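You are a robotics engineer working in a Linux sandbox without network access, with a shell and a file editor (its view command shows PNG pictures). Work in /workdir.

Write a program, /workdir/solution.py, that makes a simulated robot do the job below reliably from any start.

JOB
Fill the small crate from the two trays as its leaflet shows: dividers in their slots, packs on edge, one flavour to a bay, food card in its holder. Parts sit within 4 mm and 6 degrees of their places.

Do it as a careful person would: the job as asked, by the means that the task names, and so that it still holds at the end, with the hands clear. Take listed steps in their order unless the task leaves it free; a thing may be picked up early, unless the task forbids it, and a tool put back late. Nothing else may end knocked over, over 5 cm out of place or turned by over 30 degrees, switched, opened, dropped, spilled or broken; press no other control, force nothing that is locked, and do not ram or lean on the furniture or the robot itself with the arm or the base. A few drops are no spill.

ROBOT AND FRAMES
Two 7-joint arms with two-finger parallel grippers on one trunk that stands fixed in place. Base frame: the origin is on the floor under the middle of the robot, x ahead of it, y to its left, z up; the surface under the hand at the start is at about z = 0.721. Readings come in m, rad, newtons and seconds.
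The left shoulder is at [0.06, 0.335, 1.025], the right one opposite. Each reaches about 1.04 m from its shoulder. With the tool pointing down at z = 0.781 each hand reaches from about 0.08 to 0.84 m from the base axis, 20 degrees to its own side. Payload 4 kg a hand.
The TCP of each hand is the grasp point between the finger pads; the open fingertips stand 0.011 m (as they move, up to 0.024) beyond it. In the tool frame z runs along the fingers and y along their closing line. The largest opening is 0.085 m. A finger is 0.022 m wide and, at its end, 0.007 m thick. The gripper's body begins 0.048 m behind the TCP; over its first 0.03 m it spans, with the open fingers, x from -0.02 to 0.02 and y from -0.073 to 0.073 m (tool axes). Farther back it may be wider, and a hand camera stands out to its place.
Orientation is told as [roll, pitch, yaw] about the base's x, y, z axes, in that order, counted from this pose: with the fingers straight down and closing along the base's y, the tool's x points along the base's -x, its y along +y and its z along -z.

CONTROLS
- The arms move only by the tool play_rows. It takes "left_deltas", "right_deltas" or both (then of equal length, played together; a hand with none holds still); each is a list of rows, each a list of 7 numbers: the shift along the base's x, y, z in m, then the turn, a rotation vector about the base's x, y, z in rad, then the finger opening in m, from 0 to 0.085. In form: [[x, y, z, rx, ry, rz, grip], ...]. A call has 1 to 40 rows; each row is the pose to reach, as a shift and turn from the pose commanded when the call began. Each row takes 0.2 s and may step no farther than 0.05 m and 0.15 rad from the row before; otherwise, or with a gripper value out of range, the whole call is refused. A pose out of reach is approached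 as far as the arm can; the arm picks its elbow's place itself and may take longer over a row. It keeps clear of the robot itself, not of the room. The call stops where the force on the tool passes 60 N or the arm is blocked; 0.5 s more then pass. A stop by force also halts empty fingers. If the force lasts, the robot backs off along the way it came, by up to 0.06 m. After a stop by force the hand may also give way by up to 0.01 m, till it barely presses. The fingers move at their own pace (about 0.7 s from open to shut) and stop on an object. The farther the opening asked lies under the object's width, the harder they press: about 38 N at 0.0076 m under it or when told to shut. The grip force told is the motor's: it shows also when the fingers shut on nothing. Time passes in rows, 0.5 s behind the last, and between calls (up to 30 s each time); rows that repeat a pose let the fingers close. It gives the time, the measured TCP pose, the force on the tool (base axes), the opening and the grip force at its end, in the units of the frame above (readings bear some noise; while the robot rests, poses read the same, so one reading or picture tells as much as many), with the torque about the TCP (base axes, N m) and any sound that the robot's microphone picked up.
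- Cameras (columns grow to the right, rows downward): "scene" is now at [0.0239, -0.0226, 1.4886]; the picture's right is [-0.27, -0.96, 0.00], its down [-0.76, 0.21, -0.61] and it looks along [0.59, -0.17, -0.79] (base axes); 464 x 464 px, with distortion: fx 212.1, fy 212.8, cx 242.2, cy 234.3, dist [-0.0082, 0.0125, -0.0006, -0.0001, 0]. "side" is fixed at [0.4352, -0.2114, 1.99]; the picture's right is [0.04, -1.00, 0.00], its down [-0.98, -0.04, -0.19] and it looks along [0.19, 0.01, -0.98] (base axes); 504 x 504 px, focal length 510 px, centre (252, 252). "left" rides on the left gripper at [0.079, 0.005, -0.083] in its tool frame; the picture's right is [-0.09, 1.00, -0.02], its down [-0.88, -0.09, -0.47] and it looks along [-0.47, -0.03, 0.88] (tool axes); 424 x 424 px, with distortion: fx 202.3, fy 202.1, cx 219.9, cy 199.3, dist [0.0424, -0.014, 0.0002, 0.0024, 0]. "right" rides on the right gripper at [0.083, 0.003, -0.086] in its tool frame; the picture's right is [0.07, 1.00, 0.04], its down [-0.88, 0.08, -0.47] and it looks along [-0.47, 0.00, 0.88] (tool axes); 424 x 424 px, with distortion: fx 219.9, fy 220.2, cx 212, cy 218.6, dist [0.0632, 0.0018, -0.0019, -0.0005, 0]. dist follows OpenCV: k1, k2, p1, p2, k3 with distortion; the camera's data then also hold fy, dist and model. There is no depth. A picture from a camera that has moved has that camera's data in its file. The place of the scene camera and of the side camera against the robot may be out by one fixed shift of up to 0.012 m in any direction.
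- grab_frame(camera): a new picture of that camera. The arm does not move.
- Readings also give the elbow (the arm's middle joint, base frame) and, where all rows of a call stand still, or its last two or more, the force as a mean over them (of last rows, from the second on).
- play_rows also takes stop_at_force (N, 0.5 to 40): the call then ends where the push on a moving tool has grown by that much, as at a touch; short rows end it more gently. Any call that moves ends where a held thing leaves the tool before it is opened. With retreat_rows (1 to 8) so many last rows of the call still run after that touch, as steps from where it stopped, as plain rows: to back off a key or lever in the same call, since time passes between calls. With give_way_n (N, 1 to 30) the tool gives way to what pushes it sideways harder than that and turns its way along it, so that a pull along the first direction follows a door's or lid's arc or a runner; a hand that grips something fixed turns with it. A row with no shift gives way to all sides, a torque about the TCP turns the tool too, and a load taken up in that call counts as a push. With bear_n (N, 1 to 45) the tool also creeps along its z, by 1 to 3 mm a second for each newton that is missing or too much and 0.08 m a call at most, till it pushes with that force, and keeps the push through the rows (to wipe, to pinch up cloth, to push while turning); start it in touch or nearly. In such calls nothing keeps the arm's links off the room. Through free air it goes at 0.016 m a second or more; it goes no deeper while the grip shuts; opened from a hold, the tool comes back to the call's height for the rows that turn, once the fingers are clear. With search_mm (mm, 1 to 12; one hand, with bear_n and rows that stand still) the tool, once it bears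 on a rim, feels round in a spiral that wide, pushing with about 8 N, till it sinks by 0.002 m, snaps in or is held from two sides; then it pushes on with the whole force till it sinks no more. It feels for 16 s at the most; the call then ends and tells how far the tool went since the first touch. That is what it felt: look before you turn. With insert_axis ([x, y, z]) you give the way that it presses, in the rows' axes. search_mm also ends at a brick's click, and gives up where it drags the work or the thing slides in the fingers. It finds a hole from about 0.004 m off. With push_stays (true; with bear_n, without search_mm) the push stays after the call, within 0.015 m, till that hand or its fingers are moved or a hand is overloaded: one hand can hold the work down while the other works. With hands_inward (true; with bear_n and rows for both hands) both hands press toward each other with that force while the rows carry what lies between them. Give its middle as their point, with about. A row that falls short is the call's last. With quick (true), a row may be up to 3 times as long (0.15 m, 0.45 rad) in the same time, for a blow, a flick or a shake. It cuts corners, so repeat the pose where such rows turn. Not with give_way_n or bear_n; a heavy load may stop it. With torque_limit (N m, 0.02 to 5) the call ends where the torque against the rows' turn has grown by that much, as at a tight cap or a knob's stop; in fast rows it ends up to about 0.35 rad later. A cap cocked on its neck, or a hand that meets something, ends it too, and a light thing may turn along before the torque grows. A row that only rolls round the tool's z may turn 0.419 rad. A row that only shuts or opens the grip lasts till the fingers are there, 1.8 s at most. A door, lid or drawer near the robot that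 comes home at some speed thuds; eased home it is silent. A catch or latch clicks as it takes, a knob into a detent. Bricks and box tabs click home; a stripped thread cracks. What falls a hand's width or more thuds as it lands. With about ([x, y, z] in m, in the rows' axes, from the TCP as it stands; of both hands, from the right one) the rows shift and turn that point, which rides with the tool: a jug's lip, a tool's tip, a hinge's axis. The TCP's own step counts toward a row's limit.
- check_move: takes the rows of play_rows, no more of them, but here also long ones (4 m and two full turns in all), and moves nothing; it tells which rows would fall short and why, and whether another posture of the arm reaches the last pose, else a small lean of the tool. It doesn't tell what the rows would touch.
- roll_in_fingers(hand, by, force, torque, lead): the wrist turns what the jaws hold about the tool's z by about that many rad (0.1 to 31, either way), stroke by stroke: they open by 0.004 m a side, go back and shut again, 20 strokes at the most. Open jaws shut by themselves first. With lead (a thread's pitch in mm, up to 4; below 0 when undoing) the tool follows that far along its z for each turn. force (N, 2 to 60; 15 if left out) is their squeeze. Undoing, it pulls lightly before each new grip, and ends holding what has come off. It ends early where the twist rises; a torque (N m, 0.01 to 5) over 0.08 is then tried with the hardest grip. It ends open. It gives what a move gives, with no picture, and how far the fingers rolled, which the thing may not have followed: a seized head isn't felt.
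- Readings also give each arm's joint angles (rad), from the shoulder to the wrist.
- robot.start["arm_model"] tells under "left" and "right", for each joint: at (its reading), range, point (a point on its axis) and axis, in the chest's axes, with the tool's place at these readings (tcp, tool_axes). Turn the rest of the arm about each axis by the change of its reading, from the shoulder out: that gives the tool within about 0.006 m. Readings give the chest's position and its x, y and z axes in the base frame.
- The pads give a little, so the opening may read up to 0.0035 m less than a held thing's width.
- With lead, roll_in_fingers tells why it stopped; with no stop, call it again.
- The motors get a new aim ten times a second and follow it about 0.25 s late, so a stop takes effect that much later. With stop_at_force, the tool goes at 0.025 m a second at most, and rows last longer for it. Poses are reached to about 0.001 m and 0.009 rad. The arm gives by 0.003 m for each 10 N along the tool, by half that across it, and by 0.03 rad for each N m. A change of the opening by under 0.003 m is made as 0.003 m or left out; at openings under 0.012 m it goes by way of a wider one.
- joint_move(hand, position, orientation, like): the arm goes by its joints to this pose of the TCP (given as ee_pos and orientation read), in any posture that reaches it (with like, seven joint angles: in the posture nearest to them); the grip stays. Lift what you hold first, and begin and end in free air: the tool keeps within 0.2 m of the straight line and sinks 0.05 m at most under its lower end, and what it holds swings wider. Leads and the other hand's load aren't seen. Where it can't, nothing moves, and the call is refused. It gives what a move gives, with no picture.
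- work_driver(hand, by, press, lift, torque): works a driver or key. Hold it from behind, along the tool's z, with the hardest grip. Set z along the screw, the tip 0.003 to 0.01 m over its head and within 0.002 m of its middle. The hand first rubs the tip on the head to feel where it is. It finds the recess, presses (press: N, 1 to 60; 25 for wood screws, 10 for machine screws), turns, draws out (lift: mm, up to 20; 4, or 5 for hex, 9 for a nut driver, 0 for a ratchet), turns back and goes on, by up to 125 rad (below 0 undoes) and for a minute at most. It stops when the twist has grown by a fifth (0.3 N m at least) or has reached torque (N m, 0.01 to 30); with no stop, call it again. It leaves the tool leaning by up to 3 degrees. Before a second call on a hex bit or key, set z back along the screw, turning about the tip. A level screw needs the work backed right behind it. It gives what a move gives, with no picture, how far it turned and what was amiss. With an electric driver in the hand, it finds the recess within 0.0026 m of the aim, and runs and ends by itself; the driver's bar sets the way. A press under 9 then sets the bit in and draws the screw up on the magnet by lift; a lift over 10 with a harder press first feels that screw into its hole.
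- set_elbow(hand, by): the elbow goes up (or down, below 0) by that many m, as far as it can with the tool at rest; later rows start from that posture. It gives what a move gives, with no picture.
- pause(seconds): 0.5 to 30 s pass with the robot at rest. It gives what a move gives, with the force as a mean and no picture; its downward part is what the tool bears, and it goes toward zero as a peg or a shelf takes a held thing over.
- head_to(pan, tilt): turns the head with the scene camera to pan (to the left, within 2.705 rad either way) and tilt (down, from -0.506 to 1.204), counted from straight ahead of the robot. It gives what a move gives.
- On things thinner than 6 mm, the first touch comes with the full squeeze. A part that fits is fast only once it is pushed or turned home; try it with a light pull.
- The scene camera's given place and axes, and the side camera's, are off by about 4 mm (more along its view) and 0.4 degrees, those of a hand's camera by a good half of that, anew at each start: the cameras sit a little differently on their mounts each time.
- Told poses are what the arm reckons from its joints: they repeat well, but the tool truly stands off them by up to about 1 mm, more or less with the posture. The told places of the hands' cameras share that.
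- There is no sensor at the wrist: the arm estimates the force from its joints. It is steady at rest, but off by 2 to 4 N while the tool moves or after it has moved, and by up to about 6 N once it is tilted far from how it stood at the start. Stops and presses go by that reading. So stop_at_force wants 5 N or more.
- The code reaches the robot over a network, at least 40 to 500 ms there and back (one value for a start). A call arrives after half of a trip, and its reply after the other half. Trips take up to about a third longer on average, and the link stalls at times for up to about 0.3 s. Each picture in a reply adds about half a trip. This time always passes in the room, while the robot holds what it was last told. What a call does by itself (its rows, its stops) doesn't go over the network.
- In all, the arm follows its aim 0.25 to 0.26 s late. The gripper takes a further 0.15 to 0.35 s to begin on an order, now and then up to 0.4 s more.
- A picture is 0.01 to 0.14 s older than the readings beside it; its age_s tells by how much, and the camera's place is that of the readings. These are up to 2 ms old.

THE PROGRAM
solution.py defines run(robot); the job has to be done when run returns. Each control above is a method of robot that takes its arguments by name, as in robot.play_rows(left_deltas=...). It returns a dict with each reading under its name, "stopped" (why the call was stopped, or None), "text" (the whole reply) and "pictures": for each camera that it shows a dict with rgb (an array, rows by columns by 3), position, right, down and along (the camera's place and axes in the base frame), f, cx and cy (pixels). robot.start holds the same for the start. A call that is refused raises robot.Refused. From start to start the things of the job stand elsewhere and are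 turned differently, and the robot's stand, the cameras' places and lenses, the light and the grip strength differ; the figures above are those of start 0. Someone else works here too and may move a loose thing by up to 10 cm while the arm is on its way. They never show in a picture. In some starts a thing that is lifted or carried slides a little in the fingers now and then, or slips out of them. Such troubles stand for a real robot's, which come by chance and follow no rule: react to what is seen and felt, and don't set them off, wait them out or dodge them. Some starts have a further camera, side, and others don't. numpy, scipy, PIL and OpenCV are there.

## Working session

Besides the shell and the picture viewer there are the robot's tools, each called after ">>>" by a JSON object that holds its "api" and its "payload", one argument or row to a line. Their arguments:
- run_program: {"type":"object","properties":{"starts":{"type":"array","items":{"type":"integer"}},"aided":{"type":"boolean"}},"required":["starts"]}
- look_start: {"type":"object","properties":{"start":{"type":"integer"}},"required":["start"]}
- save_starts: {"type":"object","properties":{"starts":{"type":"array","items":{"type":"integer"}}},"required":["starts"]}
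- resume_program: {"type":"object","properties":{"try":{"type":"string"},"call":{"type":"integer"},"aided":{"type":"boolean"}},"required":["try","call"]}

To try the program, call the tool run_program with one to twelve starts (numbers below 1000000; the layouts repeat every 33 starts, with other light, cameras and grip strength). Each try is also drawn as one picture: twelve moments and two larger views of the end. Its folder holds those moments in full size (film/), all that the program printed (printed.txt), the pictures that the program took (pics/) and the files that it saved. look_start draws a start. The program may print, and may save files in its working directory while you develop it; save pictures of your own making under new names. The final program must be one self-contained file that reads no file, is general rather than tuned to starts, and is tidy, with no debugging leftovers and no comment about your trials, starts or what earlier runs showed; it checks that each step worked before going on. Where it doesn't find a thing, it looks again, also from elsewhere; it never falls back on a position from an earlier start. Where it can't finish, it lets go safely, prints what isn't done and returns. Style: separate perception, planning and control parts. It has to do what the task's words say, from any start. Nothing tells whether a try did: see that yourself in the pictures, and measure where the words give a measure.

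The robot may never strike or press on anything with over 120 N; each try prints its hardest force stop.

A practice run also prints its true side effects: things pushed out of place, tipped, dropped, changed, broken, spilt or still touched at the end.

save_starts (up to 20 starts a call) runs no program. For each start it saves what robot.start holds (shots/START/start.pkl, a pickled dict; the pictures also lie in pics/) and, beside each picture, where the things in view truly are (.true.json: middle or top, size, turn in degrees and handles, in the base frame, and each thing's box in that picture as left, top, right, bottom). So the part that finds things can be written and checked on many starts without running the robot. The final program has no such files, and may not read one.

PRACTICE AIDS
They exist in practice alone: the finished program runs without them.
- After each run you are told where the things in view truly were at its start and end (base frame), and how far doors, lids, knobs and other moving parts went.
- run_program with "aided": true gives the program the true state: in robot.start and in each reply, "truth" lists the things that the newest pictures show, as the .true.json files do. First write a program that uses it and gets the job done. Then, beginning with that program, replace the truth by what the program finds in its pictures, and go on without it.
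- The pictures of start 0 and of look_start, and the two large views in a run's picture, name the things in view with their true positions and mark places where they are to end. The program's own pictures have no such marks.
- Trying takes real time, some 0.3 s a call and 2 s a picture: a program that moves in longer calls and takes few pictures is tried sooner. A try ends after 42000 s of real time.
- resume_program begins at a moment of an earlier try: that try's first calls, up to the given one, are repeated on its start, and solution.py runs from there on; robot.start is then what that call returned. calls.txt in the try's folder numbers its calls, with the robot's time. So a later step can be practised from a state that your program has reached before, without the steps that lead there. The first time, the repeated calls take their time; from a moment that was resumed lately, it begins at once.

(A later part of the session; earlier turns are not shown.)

```bash
cd /workdir; ls; ls dev runs; cat dev/xlib.py; cat dev/x4.py; cat runs/007_start15/printed.txt | head -80
```

```text
dev
mont.py
pics
runs
shots
solution.py
start0
tr.py
up.py
v
dev:
fit0.py
geo.py
kin.py
m1.py
m2.py
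m3.py
m4.py
x1.py
x2.py
x3.py
x4.py
xlib.py

runs:
003_start21
004_start7
005_start3
006_start15
006_start31
007_start15
import numpy as np, cv2, pickle, time
from scipy.spatial.transform import Rotation as Rot
R0=np.diag([-1.,1.,-1.])
def Rz(a): return Rot.from_rotvec([0,0,a]).as_matrix()
def Ry(a): return Rot.from_rotvec([0,a,0]).as_matrix()
def Rx(a): return Rot.from_rotvec([a,0,0]).as_matrix()
def rpy2R(o): return Rot.from_euler('xyz',o).as_matrix()@R0
def R2rpy(R): return Rot.from_matrix(R@R0).as_euler('xyz')
D=np.pi/180
class X:
    def __init__(s,robot):
        s.r=robot; s.last=robot.start; s.n=0; s.log=[]
        s.cmd={h:(np.array(robot.start[h+'_ee_pos']),rpy2R(robot.start[h+'_orientation'])) for h in('left','right')}
        s.grip={h:min(0.085,robot.start[h+'_gripper_width']) for h in('left','right')}
    def pose(s,h): return np.array(s.last[h+'_ee_pos']),rpy2R(s.last[h+'_orientation'])
    def rows(s,h,p,R,g,step=0.045,rstep=0.14):
        p0,Ra=s.cmd[h]
        rv=Rot.from_matrix(R@Ra.T).as_rotvec(); d=np.array(p)-p0
        n=int(max(1,np.ceil(np.linalg.norm(d)/step),np.ceil(np.linalg.norm(rv)/rstep)))
        return [[float(v) for v in(*(d*k/n),*(rv*k/n),g)] for k in range(1,n+1)]
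    def go(s,h,p=None,R=None,g=None,step=0.045,rstep=0.14,hold=1,**kw):
        p=s.cmd[h][0] if p is None else np.array(p,float); R=s.cmd[h][1] if R is None else R
        g=s.grip[h] if g is None else g
        rows=s.rows(h,p,R,g,step,rstep); rows+=[rows[-1]]*hold
        t=time.time()
        r=s.r.play_rows(**{h+'_deltas':rows},**kw); s.last=r; s.grip[h]=g
        pm,Rm=s.pose(h)
        e=(pm-p)*1000; er=Rot.from_matrix(Rm@R.T).as_rotvec()/D
        print(h,'t=%.1f'%r['time'],'to',p.round(4),'err',e.round(1),er.round(2),'F',r[h+'_contact_force'],'w',r[h+'_gripper_width'],r[h+'_grasp_force'],'stop',r['stopped'],list(r.get('pictures',{})),'q',r[h+'_joint angles'],'%.1fs'%(time.time()-t))
        if r['stopped'] or np.linalg.norm(e)>4: print(r['text']); s.cmd[h]=(pm,Rm)
        else: s.cmd[h]=(p,R)
        return r
    def pic(s,c,name=None):
        r=s.r.grab_frame(camera=c); s.n+=1
        d=dict(r); d['name']=name or str(s.n); d['cam']=c; d['read']={k:v for k,v in s.last.items() if k not in('pictures','truth')}
        s.log.append(d); pickle.dump(s.log,open('log.pkl','wb'))
        return r
def crate_frame(truth):
    cr=[t for t in truth if 'crate' in t['name']][0]
    a=(cr['yaw']+90)*D; o=np.array(cr['centre']); o[2]-=0.05
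    return o,Rz(a)

F=lambda yaw,lean=0,side=0:Rx(side*D)@Ry(-lean*D)@Rz(yaw*D)@R0
def unwind(x,h,C):
    q7=x.last[h+'_joint angles'][6]; sg=(-1 if h=='right' else 1)*np.sign(q7)
    x.go(h,None,C@F(90*sg),hold=0); x.go(h,None,C@F(180),hold=0)
def run(robot):
    x=X(robot)
    T0=robot.start['truth']
    o=np.array([0.6485,0.0112,0.7166]); C=Rz(2.87*D)
    W=lambda *p:o+C@np.array(p)
    def show():
        for t in x.last['truth']:
            p=C.T@(np.array(t['centre'])-o)*1000
            if abs(p[1])<200 and p[0]>-135 or p[2]>70: print('   ',t['name'],p.round(1),t['yaw'],t['tilt'])
    x.go('left',[0.35,0.55,1.1]); x.go('right',[0.35,-0.55,1.1])
    unwind(x,'left',C); unwind(x,'right',C)
    x.go('right',W(-0.05,-0.22,0.22),C@F(-90,0,50))
    h='left'
    def pick(c,yaw,top,depth,opn,shut,lean=0,spin=90,off=0):
        A=Rz(yaw*D); R=A@F(spin,0,-lean if spin==90 else lean)
        tip=np.array([c[0],c[1],o[2]+top-depth])+A@[0,off,0]; p=tip-R[:,2]*0.024
        x.go(h,p+[0,0,0.12],R,opn); x.go(h,p+[0,0,0.04],R,opn); x.pic(h)
        x.go(h,p,R,opn,step=0.01); x.pic(h)
        x.go(h,p,R,shut,hold=4); x.pic(h)
        x.go(h,p+[0,0,0.12],R,shut,step=0.015); x.pic(h); show()
    def place(y,bottom,H,depth,opn,lean=0):
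        R=C@F(180,lean)
        p=W(0,y,bottom+H-depth)-R[:,2]*0.024
        x.go(h,p+[0,0,0.125-bottom],R,step=0.03); x.pic(h); x.pic('right'); show()
        x.go(h,p+[0,0,0.003],R,step=0.006,stop_at_force=8); x.pic(h); show()
        x.go(h,p,R,step=0.006); show()
        x.go(h,p,R,opn,hold=4); x.pic(h); show()
        x.go(h,p+[0,0,0.10],R,step=0.015); x.pic(h); show()
    pick([0.483,0.111],3,0.068,0.015,0.016,0.0)
    x.go(h,W(-0.1,0.1,0.22),C@F(135))
    place(0.117,0.004,0.062,0.015,0.014)
    pick([0.468,0.347],3,0.092,0.013,0.032,0.018)
    x.go(h,W(-0.1,0.2,0.23),C@F(135))
    place(0.181,0.004+0.023,0.088,0.013,0.026)
    pick([0.588,0.353],3,0.092,0.013,0.032,0.0195)
    x.go(h,W(-0.05,0.2,0.23),C@F(135))
    place(0.156,0.004+0.015,0.088,0.013,0.026)
    pick([0.508,0.349],3,0.092,0.013,0.032,0.0)
    x.go(h,W(-0.05,0.2,0.23),C@F(135))
    place(0.131,0.004+0.015,0.088,0.013,0.026)
    x.go(h,W(-0.05,0.3,0.30),C@F(180)); x.pic('scene'); x.pic('side')
left t=4.3 to [0.35 0.55 1.1 ] err [-0.3  0.5 -0.2] [0. 0. 0.] F [-1.1, -0.5, 0.4] w 0.0852 0.0 stop None [] q [-1.599, 0.654, -1.74, 1.527, 0.651, 1.707, 3.061] 2.7s
right t=6.8 to [ 0.35 -0.55  1.1 ] err [-0.5  0.2  0. ] [0. 0. 0.] F [-1.0, -0.7, -2.1] w 0.0852 0.1 stop None [] q [0.4, 0.243, 1.346, 1.583, -0.237, 1.504, -2.187] 1.3s
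left t=10.1 to [0.35 0.55 1.1 ] err [-0.6  0.3 -0.1] [0.17 0.01 0.24] F [-0.5, -1.0, 0.0] w 0.0852 0.1 stop None [] q [-1.595, 0.344, -1.304, 1.531, 0.335, 1.52, 1.806] 1.9s
left t=13.4 to [0.35 0.55 1.1 ] err [-0.2 -0.4  0.3] [-0.11 -0.12 -0.09] F [-0.1, -1.7, -0.4] w 0.0852 0.0 stop None [] q [-1.377, 0.208, -0.894, 1.532, 0.161, 1.478, 0.429] 1.8s
right t=16.8 to [ 0.35 -0.55  1.1 ] err [0.1 0.  0. ] [ 0.23 -0.1   0.12] F [-1.8, 0.8, -1.2] w 0.0852 0.0 stop None [] q [0.154, 0.157, 0.965, 1.576, -0.133, 1.48, -0.702] 2.0s
right t=20.1 to [ 0.35 -0.55  1.1 ] err [ 0.1  0.  -0.2] [-0.12  0.11 -0.14] F [-0.4, -0.6, -2.1] w 0.0852 0.1 stop None [] q [-0.03, 0.133, 0.728, 1.573, -0.086, 1.47, 0.808] 1.9s
right t=24.0 to [ 0.6096 -0.211   0.9366] err [0.  0.1 0.1] [ 0.07  0.15 -0.13] F [0.3, 1.9, -2.7] w 0.0852 0.0 stop None [] q [-0.11, 0.834, 0.188, 1.328, -0.967, 1.459, 2.236] 2.4s
left t=27.5 to [0.483  0.111  0.9136] err [-0.1 -0.2 -0.9] [-0.06 -0.   -0.12] F [-0.8, -0.3, 1.0] w 0.016 0.1 stop None [] q [-0.112, 0.763, -1.033, 1.585, 0.691, 1.197, 0.459] 2.0s
left t=29.0 to [0.483  0.111  0.8336] err [-0.2  0.1  0.2] [ 0.    0.   -0.12] F [-1.3, -1.1, -0.9] w 0.016 0.1 stop None [] q [-0.075, 0.869, -0.951, 1.682, 0.81, 1.031, 0.367] 1.0s
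left t=31.8 to [0.483  0.111  0.7936] err [-0.2 -0.2 -0.6] [ 0.    0.   -0.12] F [-1.1, -0.7, -0.9] w 0.016 0.1 stop None [] q [-0.045, 0.925, -0.888, 1.712, 0.869, 0.946, 0.325] 1.3s
left t=34.8 to [0.483  0.111  0.7936] err [ 0.  -0.1 -0.2] [ 0.01 -0.11 -0.12] F [-1.2, -0.6, -0.9] w 0.004 32.4 stop None [] q [-0.045, 0.925, -0.888, 1.712, 0.869, 0.948, 0.325] 2.1s
left t=38.1 to [0.483  0.111  0.9136] err [0. 0. 0.] [-0.05 -0.12 -0.12] F [-0.6, -1.8, -1.4] w 0.004 32.0 stop None [] q [-0.112, 0.761, -1.033, 1.585, 0.689, 1.197, 0.459] 3.8s
    small blue crate [-3.5 -0.  50.4] -87.0 0
    card divider [-160.3  108.   157.4] -87.0 0
left t=41.0 to [0.5436 0.1061 0.9366] err [-0.1  0.  -0.6] [-0.08 -0.08 -0.25] F [-1.2, -1.1, 0.1] w 0.004 32.2 stop None [] q [0.007, 0.759, -0.819, 1.335, 0.553, 1.278, -0.103] 3.1s
left t=43.3 to [0.6426 0.1281 0.9126] err [-0.1 -0.6 -0.4] [-0.11 -0.18  0.03] F [-1.6, -1.1, -0.2] w 0.004 31.5 stop None [] q [0.096, 0.909, -0.59, 0.991, 0.466, 1.353, -0.642] 3.0s
    small blue crate [-3.5 -0.  50.4] -87.0 0
    card divider [  0.4 116.9 156.4] 3.0 0
left t=50.4 to [0.6426 0.1281 0.7946] err [-0.   0.  -0.5] [-0.11 -0.18  0.03] F [-0.3, -1.4, 0.3] w 0.004 32.1 stop None [] q [0.093, 1.037, -0.545, 1.131, 0.524, 1.101, -0.695] 7.3s
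    small blue crate [-3.5 -0.  50.4] -87.0 0
    card divider [  0.4 116.9  38.4] 3.0 0
left t=52.4 to [0.6426 0.1281 0.7916] err [-0.1  0.  -0.3] [-0.11 -0.12  0.03] F [0.1, -1.3, 0.6] w 0.004 31.9 stop None [] q [0.093, 1.04, -0.543, 1.133, 0.524, 1.098, -0.695] 1.8s
    small blue crate [-3.5 -0.  50.4] -87.0 0
    card divider [  0.4 116.9  35.4] 3.0 0
left t=54.8 to [0.6426 0.1281 0.7916] err [-0.1  0.  -0.3] [-0.11 -0.12  0.03] F [0.0, -1.3, 0.5] w 0.014 0.1 stop None [] q [0.093, 1.04, -0.543, 1.133, 0.524, 1.096, -0.696] 2.1s
    small blue crate [-3.5 -0.  50.4] -87.0 0
    card divider [  0.4 116.9  35.4] 3.0 0
left t=58.0 to [0.6426 0.1281 0.8916] err [-0.4  0.4 -0.2] [-0.11 -0.18  0.03] F [-1.0, -0.5, 0.3] w 0.014 0.1 stop None [] q [0.089, 0.929, -0.588, 1.026, 0.478, 1.306, -0.653] 1.6s
    small blue crate [-3.5 -0.  50.4] -87.0 0
    card divider [  0.4 116.9  35.4] 3.0 0
left t=62.1 to [0.468  0.347  0.9396] err [-0.1 -0.3  0.3] [-0.12  0.17 -0.18] F [0.6, -0.5, -0.4] w 0.032 0.1 stop None [] q [-0.789, 0.641, -1.176, 1.766, 0.637, 1.182, 0.944] 2.1s
left t=63.6 to [0.468  0.347  0.8596] err [-0.5 -0.2 -0.2] [ 0.    0.   -0.01] F [-1.5, -0.7, 0.0] w 0.032 0.0 stop None [] q [-0.717, 0.75, -1.061, 1.888, 0.791, 0.995, 0.815] 0.9s
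left t=66.3 to [0.468  0.347  0.8196] err [-0.4  0.2  0.1] [ 0.    0.   -0.07] F [0.2, -1.1, 0.1] w 0.032 0.1 stop None [] q [-0.672, 0.806, -0.981, 1.929, 0.869, 0.904, 0.756] 1.6s
left t=69.3 to [0.468  0.347  0.8196] err [-0.2  0.2  0.5] [ 0.01 -0.11 -0.07] F [0.3, -1.2, 0.4] w 0.0204 8.1 stop None [] q [-0.672, 0.806, -0.981, 1.929, 0.869, 0.904, 0.756] 2.7s
left t=72.6 to [0.468  0.347  0.9396] err [-0.6 -0.1  0. ] [ 0.01 -0.11 -0.01] F [-0.8, -0.7, -1.5] w 0.0204 7.2 stop None [] q [-0.792, 0.639, -1.178, 1.772, 0.639, 1.176, 0.937] 3.0s
    small blue crate [-3.5 -0.  50.4] -87.0 0
    card divider [  0.4 116.9  35.4] 3.0 0
    strawberry tray pack [-163.5  344.4  168.4] -87.0 0
left t=75.6 to [0.5386 0.2059 0.9466] err [-0.6 -0.3 -0.3] [-0.05  0.12 -0.19] F [-1.5, -1.3, -1.6] w 0.0204 7.9 stop None [] q [-0.243, 0.681, -0.869, 1.466, 0.532, 1.243, 0.049] 2.6s
left t=77.8 to [0.6394 0.192  0.9406] err [-0.3  0.2  0.2] [-0.11 -0.12 -0.09] F [-1.4, -0.4, -1.6] w 0.0204 8.1 stop None [] q [-0.035, 0.843, -0.621, 1.045, 0.457, 1.375, -0.553] 2.5s
    small blue crate [-3.5 -0.  50.4] -87.0 0
    card divider [  0.4 116.9  35.4] 3.0 0
    strawberry tray pack [ -0.4 181.  169.4] 3.0 0
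left t=84.0 to [0.6394 0.192  0.8456] err [-0.7  0.1 -0.3] [ 0.01 -0.11 -0.14] F [0.3, -2.0, -1.6] w 0.0204 8.1 stop None [] q [-0.031, 0.93, -0.567, 1.19, 0.49, 1.154, -0.593] 4.9s
    small blue crate [-3.5 -0.  50.4] -87.0 0
    card divider [  0.4 116.9  35.4] 3.0 0
    strawberry tray pack [ -0.4 181.   74.4] 3.0 0
left t=85.9 to [0.6394 0.192  0.8426] err [-0.5 -0.1  0.2] [ 0.01 -0.11 -0.14] F [0.7, -2.0, -1.2] w 0.0204 7.3 stop None [] q [-0.042, 0.939, -0.592, 1.19, 0.513, 1.154, -0.607] 1.3s
    small blue crate [-3.5 -0.  50.4] -87.0 0
    card divider [  0.4 116.9  35.4] 3.0 0
    strawberry tray pack [ -0.4 181.   71.4] 3.0 0
left t=88.3 to [0.6394 0.192  0.8426] err [-0.4 -0.1  0.4] [ 0.01 -0.11 -0.14] F [0.7, -1.9, -0.1] w 0.026 0.0 stop None [] q [-0.042, 0.939, -0.592, 1.19, 0.513, 1.154, -0.607] 1.7s
    small blue crate [-3.5 -0.  50.4] -87.0 0
    card divider [  0.4 116.9  35.4] 3.0 0
    strawberry tray pack [ -0.4 181.   48.4] 3.0 0
left t=91.5 to [0.6394 0.192  0.9426] err [-0.3 -0.5  0. ] [ 0.01 -0.11 -0.14] F [0.0, -1.2, 0.5] w 0.026 0.1 stop None [] q [-0.026, 0.838, -0.607, 1.042, 0.447, 1.377, -0.546] 1.5s
    small blue crate [-3.5 -0.  50.4] -87.0 0
    card divider [  0.4 116.9  35.4] 3.0 0
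    strawberry tray pack [ -0.4 181.   48.4] 3.0 0
left t=95.6 to [0.588  0.353  0.9396] err [0.  0.1 0.2] [ 0.    0.   -0.01] F [-0.7, -1.5, -0.5] w 0.032 0.1 stop None [] q [-0.548, 0.824, -1.019, 1.34, 0.695, 1.349, 1.052] 2.0s
left t=97.1 to [0.588  0.353  0.8596] err [ 0.2 -0.3 -0.5] [-0.01  0.11  0.11] F [-1.6, -0.6, -0.1] w 0.032 0.0 stop None [] q [-0.541, 0.922, -0.967, 1.454, 0.787, 1.183, 0.974] 0.9s
left t=99.9 to [0.588  0.353  0.8196] err [-0.4 -0.5 -0.4] [-0.01  0.11  0.11] F [-1.4, -1.9, 0.5] w 0.032 0.0 stop None [] q [-0.525, 0.969, -0.922, 1.494, 0.827, 1.101, 0.944] 1.5s
left t=102.8 to [0.588  0.353  0.8196] err [-0.3 -0.4  0. ] [0.   0.   0.11] F [-1.4, -1.8, 0.6] w 0.0204 5.0 stop None [] q [-0.527, 0.969, -0.922, 1.494, 0.827, 1.101, 0.944] 2.6s
left t=106.2 to [0.588  0.353  0.9396] err [-0.3 -0.2  0. ] [0.   0.   0.11] F [0.0, -2.2, -1.7] w 0.0204 4.9 stop None [] q [-0.548, 0.824, -1.021, 1.342, 0.696, 1.349, 1.047] 2.9s
    small blue crate [-3.5 -0.  50.4] -87.0 0
    card divider [  0.4 116.9  35.4] 3.0 0
    strawberry tray pack [ -0.4 181.   48.4] 3.0 0
    strawberry tray pack [-43.3 344.4 168.4] -87.0 0
left t=109.2 to [0.5885 0.2084 0.9466] err [-0.   0.1  0.1] [ 0.06 -0.36  0.04] F [-0.5, -1.3, -0.3] w 0.0204 5.2 stop None [] q [-0.183, 0.763, -0.812, 1.285, 0.55, 1.312, 0.115] 2.5s
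left t=111.5 to [0.6407 0.167  0.9406] err [-0.2 -0.8  0.2] [-0.05 -0.23 -0.09] F [-0.9, -2.2, -0.6] w 0.0204 5.4 stop None [] q [0.023, 0.857, -0.602, 1.009, 0.452, 1.389, -0.581] 2.4s
    small blue crate [-3.5 -0.  50.4] -87.0 0
    card divider [  0.4 116.9  35.4] 3.0 0
    strawberry tray pack [ -0.4 181.   48.4] 3.0 0
    strawberry tray pack [ -0.7 155.  169.4] 3.0 0
left t=118.1 to [0.6407 0.167  0.8376] err [-0.4 -0.1 -0.3] [-0.11 -0.18 -0.2 ] F [-1.0, -1.6, -0.4] w 0.0204 4.6 stop None [] q [0.014, 0.955, -0.569, 1.162, 0.503, 1.154, -0.632] 4.8s
    small blue crate [-3.5 -0.  50.4] -87.0 0
    card divider [  0.4 116.9  35.4] 3.0 0
    strawberry tray pack [ -0.4 181.   48.4] 3.0 0
    strawberry tray pack [ -0.7 156.   66.4] 3.0 0
left t=120.0 to [0.6407 0.167  0.8346] err [-0.4 -0.1 -0.2] [-0.11 -0.18 -0.2 ] F [-0.9, -1.8, -0.5] w 0.0204 4.8 stop None [] q [0.014, 0.958, -0.567, 1.166, 0.503, 1.147, -0.634] 1.3s
```

```bash
cd /workdir; cat dev/geo.py dev/fit0.py dev/m2.py dev/kin.py; cat up.py mont.py tr.py; ls runs/007_start15 runs/007_start15/pics
```

```text
import numpy as np, cv2, json, pickle
from scipy.spatial.transform import Rotation as Rot
def Rz(a): return Rot.from_rotvec([0,0,a]).as_matrix()
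D=np.pi/180
def load(path):
    d=json.load(open(path.replace('.png','.json'))); d['rgb']=cv2.imread(path)[:,:,::-1].copy(); return d
def proj(p,P):
    R=np.array([p['right'],p['down'],p['along']]); q=(np.asarray(P)-p['position'])@R.T
    x=q[...,0]/q[...,2];y=q[...,1]/q[...,2]
    k1,k2,p1,p2,k3=p.get('dist',[0]*5); r=x*x+y*y; s=1+k1*r+k2*r*r+k3*r**3
    xd=x*s+2*p1*x*y+p2*(r+2*x*x); yd=y*s+p1*(r+2*y*y)+2*p2*x*y
    uv=np.stack([p['f']*xd+p['cx'],p.get('fy',p['f'])*yd+p['cy']],-1)
    uv[(q[...,2]<0.01)|(r>3)]=-1000
    return uv
def rect(p,o,C,axis,val,ur,vr,s,gain=1.0,grid=10,gam=0.7):
    # plane axis=val (mm) in frame (o,C); u,v the other two
    u=np.arange(ur[0],ur[1],1/s); v=np.arange(vr[0],vr[1],1/s)
    U,V=np.meshgrid(u,v); P=np.zeros(U.shape+(3,))
    a,b={2:(1,0),0:(1,2),1:(0,2)}[axis]
    P[...,a]=U;P[...,b]=V;P[...,axis]=val
    uv=proj(p,o+P@C.T/1000).astype(np.float32)
    im=cv2.remap(p['rgb'],uv[...,0]-p.get('off',0),uv[...,1]-p.get('off',0),cv2.INTER_CUBIC)
    im=(np.clip(im/255.*gain,0,1)**gam*255).astype(np.uint8)[:,:,::-1].copy()
    if grid:
        for g in range(int(np.ceil(ur[0]/grid))*grid,int(ur[1]),grid):
            x=int((g-ur[0])*s); cv2.line(im,(x,0),(x,12),(0,255,255),1); cv2.putText(im,str(g),(x-12,26),0,0.4,(0,255,255),1)
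            for h in range(int(np.ceil(vr[0]/grid))*grid,int(vr[1]),grid):
                cv2.circle(im,(x,int((h-vr[0])*s)),1,(0,255,255),-1)
        for g in range(int(np.ceil(vr[0]/grid))*grid,int(vr[1]),grid):
            y=int((g-vr[0])*s); cv2.line(im,(0,y),(12,y),(0,255,255),1); cv2.putText(im,str(g),(14,y+4),0,0.4,(0,255,255),1)
    return im
import sys; sys.path.insert(0,'dev')
from geo import *
from scipy.optimize import least_squares
from scipy.ndimage import map_coordinates, gaussian_filter1d
def corr(p,e):
    q=dict(p); R=np.array([p['right'],p['down'],p['along']]).T
    U,_,Vt=np.linalg.svd(R); R=U@Vt
    q['position']=np.array(p['position'])+R@e[:3]/1000; R=R@Rot.from_rotvec(e[3:6]*D).as_matrix()
    q['right'],q['down'],q['along']=R.T; return q
def rim(ox=112,oy=206,ix=100,iy=194,step=4):
    P=[];T=[];N=[];K=[]
    for k,(hx,hy,sg) in enumerate(((ox,oy,1),(ix,iy,-1))):
        for s in(-1,1):
            n=int(2*(194,194)[k]/step)
            for y in np.linspace(-190,190,n): P.append((s*hx,y,100));T.append((0,1,0));N.append((s*sg,0,0));K.append(k)
            for x in np.linspace(-96,96,n//2): P.append((x,s*hy,100));T.append((1,0,0));N.append((0,s*sg,0));K.append(k)
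    return map(np.array,(P,T,N,K))
def find(p,o,C,w):
    P,T,N,K=rim(); W=o+P@C.T/1000
    uv=proj(p,W); t=proj(p,W+T@C.T/1000)-uv; n0=proj(p,W+N@C.T/1000)-uv
    n=np.stack([t[:,1],-t[:,0]],1); n/=np.linalg.norm(n,axis=1,keepdims=True)+1e-9; n*=np.sign((n*n0).sum(1))[:,None]
    H=p['rgb'].shape[0]; ok=(uv.min(1)>w+3)&(uv.max(1)<H-w-4)
    side=((np.array(p['position'])-W)*(N@C.T)).sum(1)
    ok&=np.where(K==0,side<0,True)
    s=np.arange(-w-2,w+2.01,0.5); X=uv[:,None]+n[:,None]*s[None,:,None]
    im=cv2.GaussianBlur(p['rgb'].astype(np.float32),(0,0),0.7)
    pr=np.stack([map_coordinates(im[...,c],[X[...,1],X[...,0]],order=1,mode='nearest') for c in range(3)],-1)
    g=np.linalg.norm(pr[:,2:]-pr[:,:-2],axis=-1); g[:,:3]=0; g[:,-3:]=0
    i=g.argmax(1).clip(1,g.shape[1]-2); r=np.arange(len(i))
    a,b,c=g[r,i-1],g[r,i],g[r,i+1]; d=s[i+1]+0.25*(a-c)/(a-2*b+c-1e-6)
    ins=pr[r,(i-3).clip(0)]; out=pr[r,(i+5).clip(0,len(s)-1)]
    ok&=(b>10)&(a>0)&(c>0)&(ins[:,2]>1.25*ins[:,0])&(ins[:,2]>80)&(out.max(1)>45)
    return ok,uv+n*d[:,None],n
def fit(pics,o,yaw,free_dims=False,e0=None,fixcam=False):
    x=np.r_[o*1000,yaw,np.zeros(6) if e0 is None else e0,112,206,100,194,0,0]
    x0=x.copy()
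    def cam(p,x):
        q=corr(p,x[4:10]); q['cx']=p['cx']+x[14]; q['cy']=p['cy']+x[15]; return q
    for w in (8,5,3,2,2):
        obs=[find(cam(p,x),x[:3]/1000,Rz(x[3]*D),w) for p in pics]
        def res(x):
            P,_,_,K=rim(*x[10:14]); W=x[:3]/1000+P@Rz(x[3]*D).T/1000
            r=[((proj(cam(p,x),W[ok])-uv[ok])*n[ok]).sum(1) for p,(ok,uv,n) in zip(pics,obs)]
            return np.concatenate(r+[(x[4:10]-x0[4:10])/np.array([5,5,5,.5,.5,.5])*(1000 if fixcam else 1),(x[10:14]-x0[10:14])*(0.1 if free_dims else 100),(x[14:]+0.5)*100])
        s=least_squares(res,x,loss='soft_l1',f_scale=0.3); x=s.x
    r=res(x); print(x.round(2),'n',len(r),'med',np.median(abs(r)).round(3))
    return x,[cam(p,x) for p in pics]
if __name__=='__main__':
    P='runs/005_start3/pics/%03d_right.png'
    pics=[load(P%k) for k in (7,9,12,14,16,18,21)]
    C=Rz(-12*D); o=np.array([0.616,-0.141,0.717])+C@[0.005,0,0]
    x,q=fit(pics,o,-12); fit(pics,o,-12,True)
    pickle.dump((x,q),open('v/f5.pkl','wb'))
    P='runs/004_start7/pics/%03d_right.png'
    pics=[load(P%k) for k in (3,6,8,11,13,18,20,22,25,27,0)]
    C=Rz(4*D); o=np.array([0.658,0.058,0.72])+C@[0.005,0,0]; print(o)
    x,q=fit(pics,o,4); fit(pics,o,4,True)
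    pickle.dump((x,q),open('v/f4.pkl','wb'))
import sys; sys.path.insert(0,'dev')
from fit0 import *
np.set_printoptions(precision=2,suppress=True,linewidth=170)
def logpics(run,h):
    return [d['pictures'][h] for d in pickle.load(open(f'runs/{run}/log.pkl','rb')) if d['cam']==h]
if __name__=='__main__':
  for run,o,yaw in(('006_start15',[0.645,0.011,0.717],3),('006_start31',[0.609,0.068,0.711],4)):
    for h in('right','left'):
        pics=logpics(run,h); C=Rz(yaw*D); oo=np.array(o)+C@[0.005,0,0]; print(run,h,oo*1000)
        x,q=fit(pics,oo,yaw); x,q=fit(pics,oo,yaw,True)
        pickle.dump((x,q),open(f'v/f_{run}_{h}.pkl','wb'))
import numpy as np
from scipy.spatial.transform import Rotation as Rot
class Kin:
    def __init__(s,m,chest):
        s.at=np.array(m['at']); s.pt=np.array(m['point'])+chest; s.ax=np.array(m['axis']); s.ax/=np.linalg.norm(s.ax,axis=1,keepdims=True)
        s.tcp=np.array(m['tcp'])+chest; s.R=np.array(m['tool_axes']).T; s.rng=np.array(m['range'])
    def fk(s,q):
        R=np.eye(3);t=np.zeros(3);P=[];A=[]
        for i in range(7):
            P.append(R@s.pt[i]+t);A.append(R@s.ax[i])
            Ri=Rot.from_rotvec(s.ax[i]*(q[i]-s.at[i])).as_matrix()
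            t=t+R@(s.pt[i]-Ri@s.pt[i]);R=R@Ri
        return R@s.tcp+t,R@s.R,np.array(P),np.array(A)
import sys,cv2
a=sys.argv
im=cv2.imread(a[1])
if len(a)>4:
    l,t,r,b=map(int,a[4:8]); im=im[t:b,l:r]
s=float(a[3])
cv2.imwrite(a[2],cv2.resize(im,None,fx=s,fy=s,interpolation=cv2.INTER_CUBIC))
import cv2,numpy as np,sys
def mont(ims,cols):
    h=max(i.shape[0] for i in ims);w=max(i.shape[1] for i in ims)
    rows=(len(ims)+cols-1)//cols
    M=np.zeros((rows*h,cols*w,3),np.uint8)
    for k,i in enumerate(ims):
        M[k//cols*h:k//cols*h+i.shape[0],k%cols*w:k%cols*w+i.shape[1]]=i
    return M
if __name__=='__main__':
    out=sys.argv[1];cols=int(sys.argv[2]);s=float(sys.argv[3])
    ims=[]
    for f in sys.argv[4:]:
        im=cv2.imread(f); im=cv2.resize(im,None,fx=s,fy=s,interpolation=cv2.INTER_CUBIC)
        cv2.putText(im,f[-28:],(3,14),0,0.45,(0,255,255),1)
        ims.append(im)
    cv2.imwrite(out,mont(ims,cols))
import json,pickle,numpy as np
def truth(s):
    th={}
    for c in ['scene','side','left','right']:
        try:
            for t in json.load(open(f'shots/{s}/pics/000_{c}.true.json'))['things']:
                th[(t['name'],tuple(t['centre']))]=t
        except FileNotFoundError: pass
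    return list(th.values())
runs/007_start15:
calls.txt
film
film.png
log.pkl
pics
printed.txt
solution.py

runs/007_start15/pics:
000_left.json
000_left.png
000_right.json
000_right.png
000_scene.json
000_scene.png
000_side.json
000_side.png
014_left.json
014_left.png
016_left.json
016_left.png
019_left.json
019_left.png
021_left.json
021_left.png
025_left.json
025_left.png
026_right.json
026_right.png
029_left.json
029_left.png
032_left.json
032_left.png
035_left.json
035_left.png
039_left.json
039_left.png
041_left.json
041_left.png
044_left.json
044_left.png
046_left.json
046_left.png
050_left.json
050_left.png
051_right.json
051_right.png
054_left.json
054_left.png
057_left.json
057_left.png
060_left.json
060_left.png
064_left.json
064_left.png
066_left.json
066_left.png
069_left.json
069_left.png
071_left.json
071_left.png
075_left.json
075_left.png
076_right.json
076_right.png
079_left.json
079_left.png
082_left.json
082_left.png
085_left.json
085_left.png
088_left.json
088_left.png
091_left.json
091_left.png
093_left.json
093_left.png
095_left.json
095_left.png
099_left.json
099_left.png
100_right.json
100_right.png
103_left.json
103_left.png
106_left.json
106_left.png
108_left.json
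108_left.png
111_scene.json
111_scene.png
112_side.json
112_side.png
```

```bash
cd /workdir; P=runs/007_start15/pics; python3 mont.py v/a.png 4 1 $P/014_left.png $P/016_left.png $P/019_left.png $P/021_left.png $P/025_left.png $P/029_left.png $P/035_left.png $P/026_right.png $P/039_left.png $P/041_left.png $P/046_left.png $P/050_left.png; python3 mont.py v/b.png 4 1 $P/051_right.png $P/054_left.png $P/060_left.png $P/075_left.png $P/076_right.png $P/085_left.png $P/095_left.png $P/099_left.png $P/100_right.png $P/108_left.png $P/111_scene.png $P/112_side.png; tail -n +81 runs/007_start15/printed.txt | cut -c1-200
```

```text
    small blue crate [-3.5 -0.  50.4] -87.0 0
    card divider [  0.4 116.9  35.4] 3.0 0
    strawberry tray pack [ -0.4 181.   48.4] 3.0 0
    strawberry tray pack [ -0.7 156.   63.4] 3.0 0
left t=122.0 to [0.6407 0.167  0.8346] err [-0.5 -0.2 -0.2] [-0.11 -0.18 -0.2 ] F [-0.9, -1.8, 0.6] w 0.0264 0.1 stop None [] q [0.014, 0.958, -0.567, 1.166, 0.503, 1.147, -0.634] 1.5s
    small blue crate [-3.5 -0.  50.4] -87.0 0
    card divider [  0.4 116.9  35.4] 3.0 0
    strawberry tray pack [ -0.4 181.   48.4] 3.0 0
    strawberry tray pack [  0.3 156.   48.4] 3.0 0
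left t=125.2 to [0.6407 0.167  0.9346] err [ 0.2 -0.   0.8] [-0.11 -0.18 -0.2 ] F [-0.6, -1.6, -0.4] w 0.0264 0.1 stop None [] q [0.017, 0.862, -0.607, 1.019, 0.459, 1.375, -0.583] 1.5s
    small blue crate [-3.5 -0.  50.4] -87.0 0
    card divider [  0.4 116.9  35.4] 3.0 0
    strawberry tray pack [ -0.4 181.   48.4] 3.0 0
    strawberry tray pack [  0.3 156.   48.4] 3.0 0
left t=129.4 to [0.508  0.349  0.9396] err [-0.6 -0.5 -0.1] [ 0.12 -0.11  0.11] F [0.0, -2.5, -0.5] w 0.0324 0.1 stop None [] q [-0.703, 0.696, -1.114, 1.642, 0.66, 1.225, 0.963] 2.0s
left t=131.0 to [0.508  0.349  0.8596] err [-0.1 -0.4 -0.3] [ 0.12 -0.11  0.11] F [0.3, -2.1, 0.5] w 0.0324 0.1 stop None [] q [-0.648, 0.792, -1.0, 1.756, 0.77, 1.038, 0.878] 0.8s
left t=133.7 to [0.508  0.349  0.8196] err [-0.5 -0.5 -0.6] [ 0.12 -0.11  0.11] F [0.3, 0.0, 0.3] w 0.0324 0.1 stop None [] q [-0.613, 0.845, -0.934, 1.796, 0.834, 0.949, 0.829] 1.4s
left t=136.8 to [0.508  0.349  0.8196] err [-0.4 -0.4  0.5] [ 0.13 -0.22  0.11] F [0.8, 0.0, 1.2] w 0.0096 35.3 stop None [] q [-0.614, 0.843, -0.935, 1.796, 0.834, 0.949, 0.827] 2.6s
left t=140.1 to [0.508  0.349  0.9396] err [-0.3 -0.3  0.4] [ 0.13 -0.22  0.11] F [-0.7, -0.9, -1.7] w 0.0096 35.7 stop None [] q [-0.696, 0.684, -1.093, 1.642, 0.644, 1.216, 0.977] 3.3s
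    small blue crate [-3.5 -0.  50.4] -87.0 0
    card divider [  0.4 116.9  35.4] 3.0 0
    strawberry tray pack [ -0.4 181.   48.4] 3.0 0
    pandan tray pack [-123.4  344.4  168.4] -87.0 0
    strawberry tray pack [  0.3 156.   48.4] 3.0 0
left t=143.0 to [0.5885 0.2084 0.9466] err [ 0.1 -0.2 -0.4] [ 0.09 -0.08  0.04] F [-0.5, -0.7, -0.4] w 0.0096 35.6 stop None [] q [-0.178, 0.763, -0.799, 1.278, 0.539, 1.314, 0.124] 2.7s
left t=145.4 to [0.6419 0.142  0.9406] err [-0.5 -0.6 -0.7] [-0.11 -0.12  0.14] F [-0.9, -0.7, -1.1] w 0.0096 36.1 stop None [] q [0.079, 0.876, -0.586, 0.963, 0.445, 1.408, -0.609] 2.9s
    small blue crate [-3.5 -0.  50.4] -87.0 0
    card divider [  0.4 116.9  35.4] 3.0 0
    strawberry tray pack [ -0.4 181.   48.4] 3.0 0
    pandan tray pack [ -1.  130.  168.4] 3.0 0
    strawberry tray pack [  0.3 156.   48.4] 3.0 0
left t=151.9 to [0.6419 0.142  0.8376] err [-0.2  0.4  0.2] [ 0.01 -0.11  0.03] F [-0.6, -2.3, -0.2] w 0.0096 35.4 stop None [] q [0.065, 0.972, -0.562, 1.117, 0.497, 1.178, -0.66] 5.9s
    small blue crate [-3.5 -0.  50.4] -87.0 0
    card divider [  0.4 116.9  35.4] 3.0 0
    strawberry tray pack [ -0.4 181.   48.4] 3.0 0
    pandan tray pack [ -0.9 131.   66.4] 3.0 0
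    strawberry tray pack [  0.3 156.   48.4] 3.0 0
left t=153.8 to [0.6419 0.142  0.8346] err [-0.2  0.4  0. ] [ 0.01 -0.11  0.03] F [-0.5, -1.9, -0.7] w 0.0096 36.0 stop None [] q [0.065, 0.976, -0.56, 1.121, 0.499, 1.169, -0.661] 1.5s
    small blue crate [-3.5 -0.  50.4] -87.0 0
    card divider [  0.4 116.9  35.4] 3.0 0
    strawberry tray pack [ -0.4 181.   48.4] 3.0 0
    pandan tray pack [ -0.9 131.   63.4] 3.0 0
    strawberry tray pack [  0.3 156.   48.4] 3.0 0
left t=156.1 to [0.6419 0.142  0.8346] err [-0.2  0.3  0.2] [ 0.01 -0.11  0.03] F [-0.5, -1.9, 0.5] w 0.026 0.1 stop None [] q [0.065, 0.976, -0.56, 1.121, 0.499, 1.171, -0.661] 1.7s
    small blue crate [-3.5 -0.  50.4] -87.0 0
    card divider [  0.4 116.9  35.4] 3.0 0
    strawberry tray pack [ -0.4 181.   48.4] 3.0 0
    pandan tray pack [1.00e-01 1.31e+02 4.84e+01] 3.0 0
    strawberry tray pack [  0.3 156.   48.4] 3.0 0
left t=159.2 to [0.6419 0.142  0.9346] err [-0.8 -0.2  0.1] [ 0.01 -0.11  0.03] F [-0.6, -1.2, -0.3] w 0.026 0.0 stop None [] q [0.08, 0.876, -0.572, 0.977, 0.436, 1.391, -0.606] 1.6s
    small blue crate [-3.5 -0.  50.4] -87.0 0
    card divider [  0.4 116.9  35.4] 3.0 0
    strawberry tray pack [ -0.4 181.   48.4] 3.0 0
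    pandan tray pack [1.00e-01 1.31e+02 4.84e+01] 3.0 0
    strawberry tray pack [  0.3 156.   48.4] 3.0 0
left t=162.0 to [0.5835 0.3083 1.0166] err [-0.9 -0.1 -0.2] [-0.11 -0.12  0.03] F [-0.9, -1.4, -1.0] w 0.026 0.0 stop None [] q [-0.312, 0.621, -0.668, 1.215, 0.374, 1.422, -0.365] 1.3s
```

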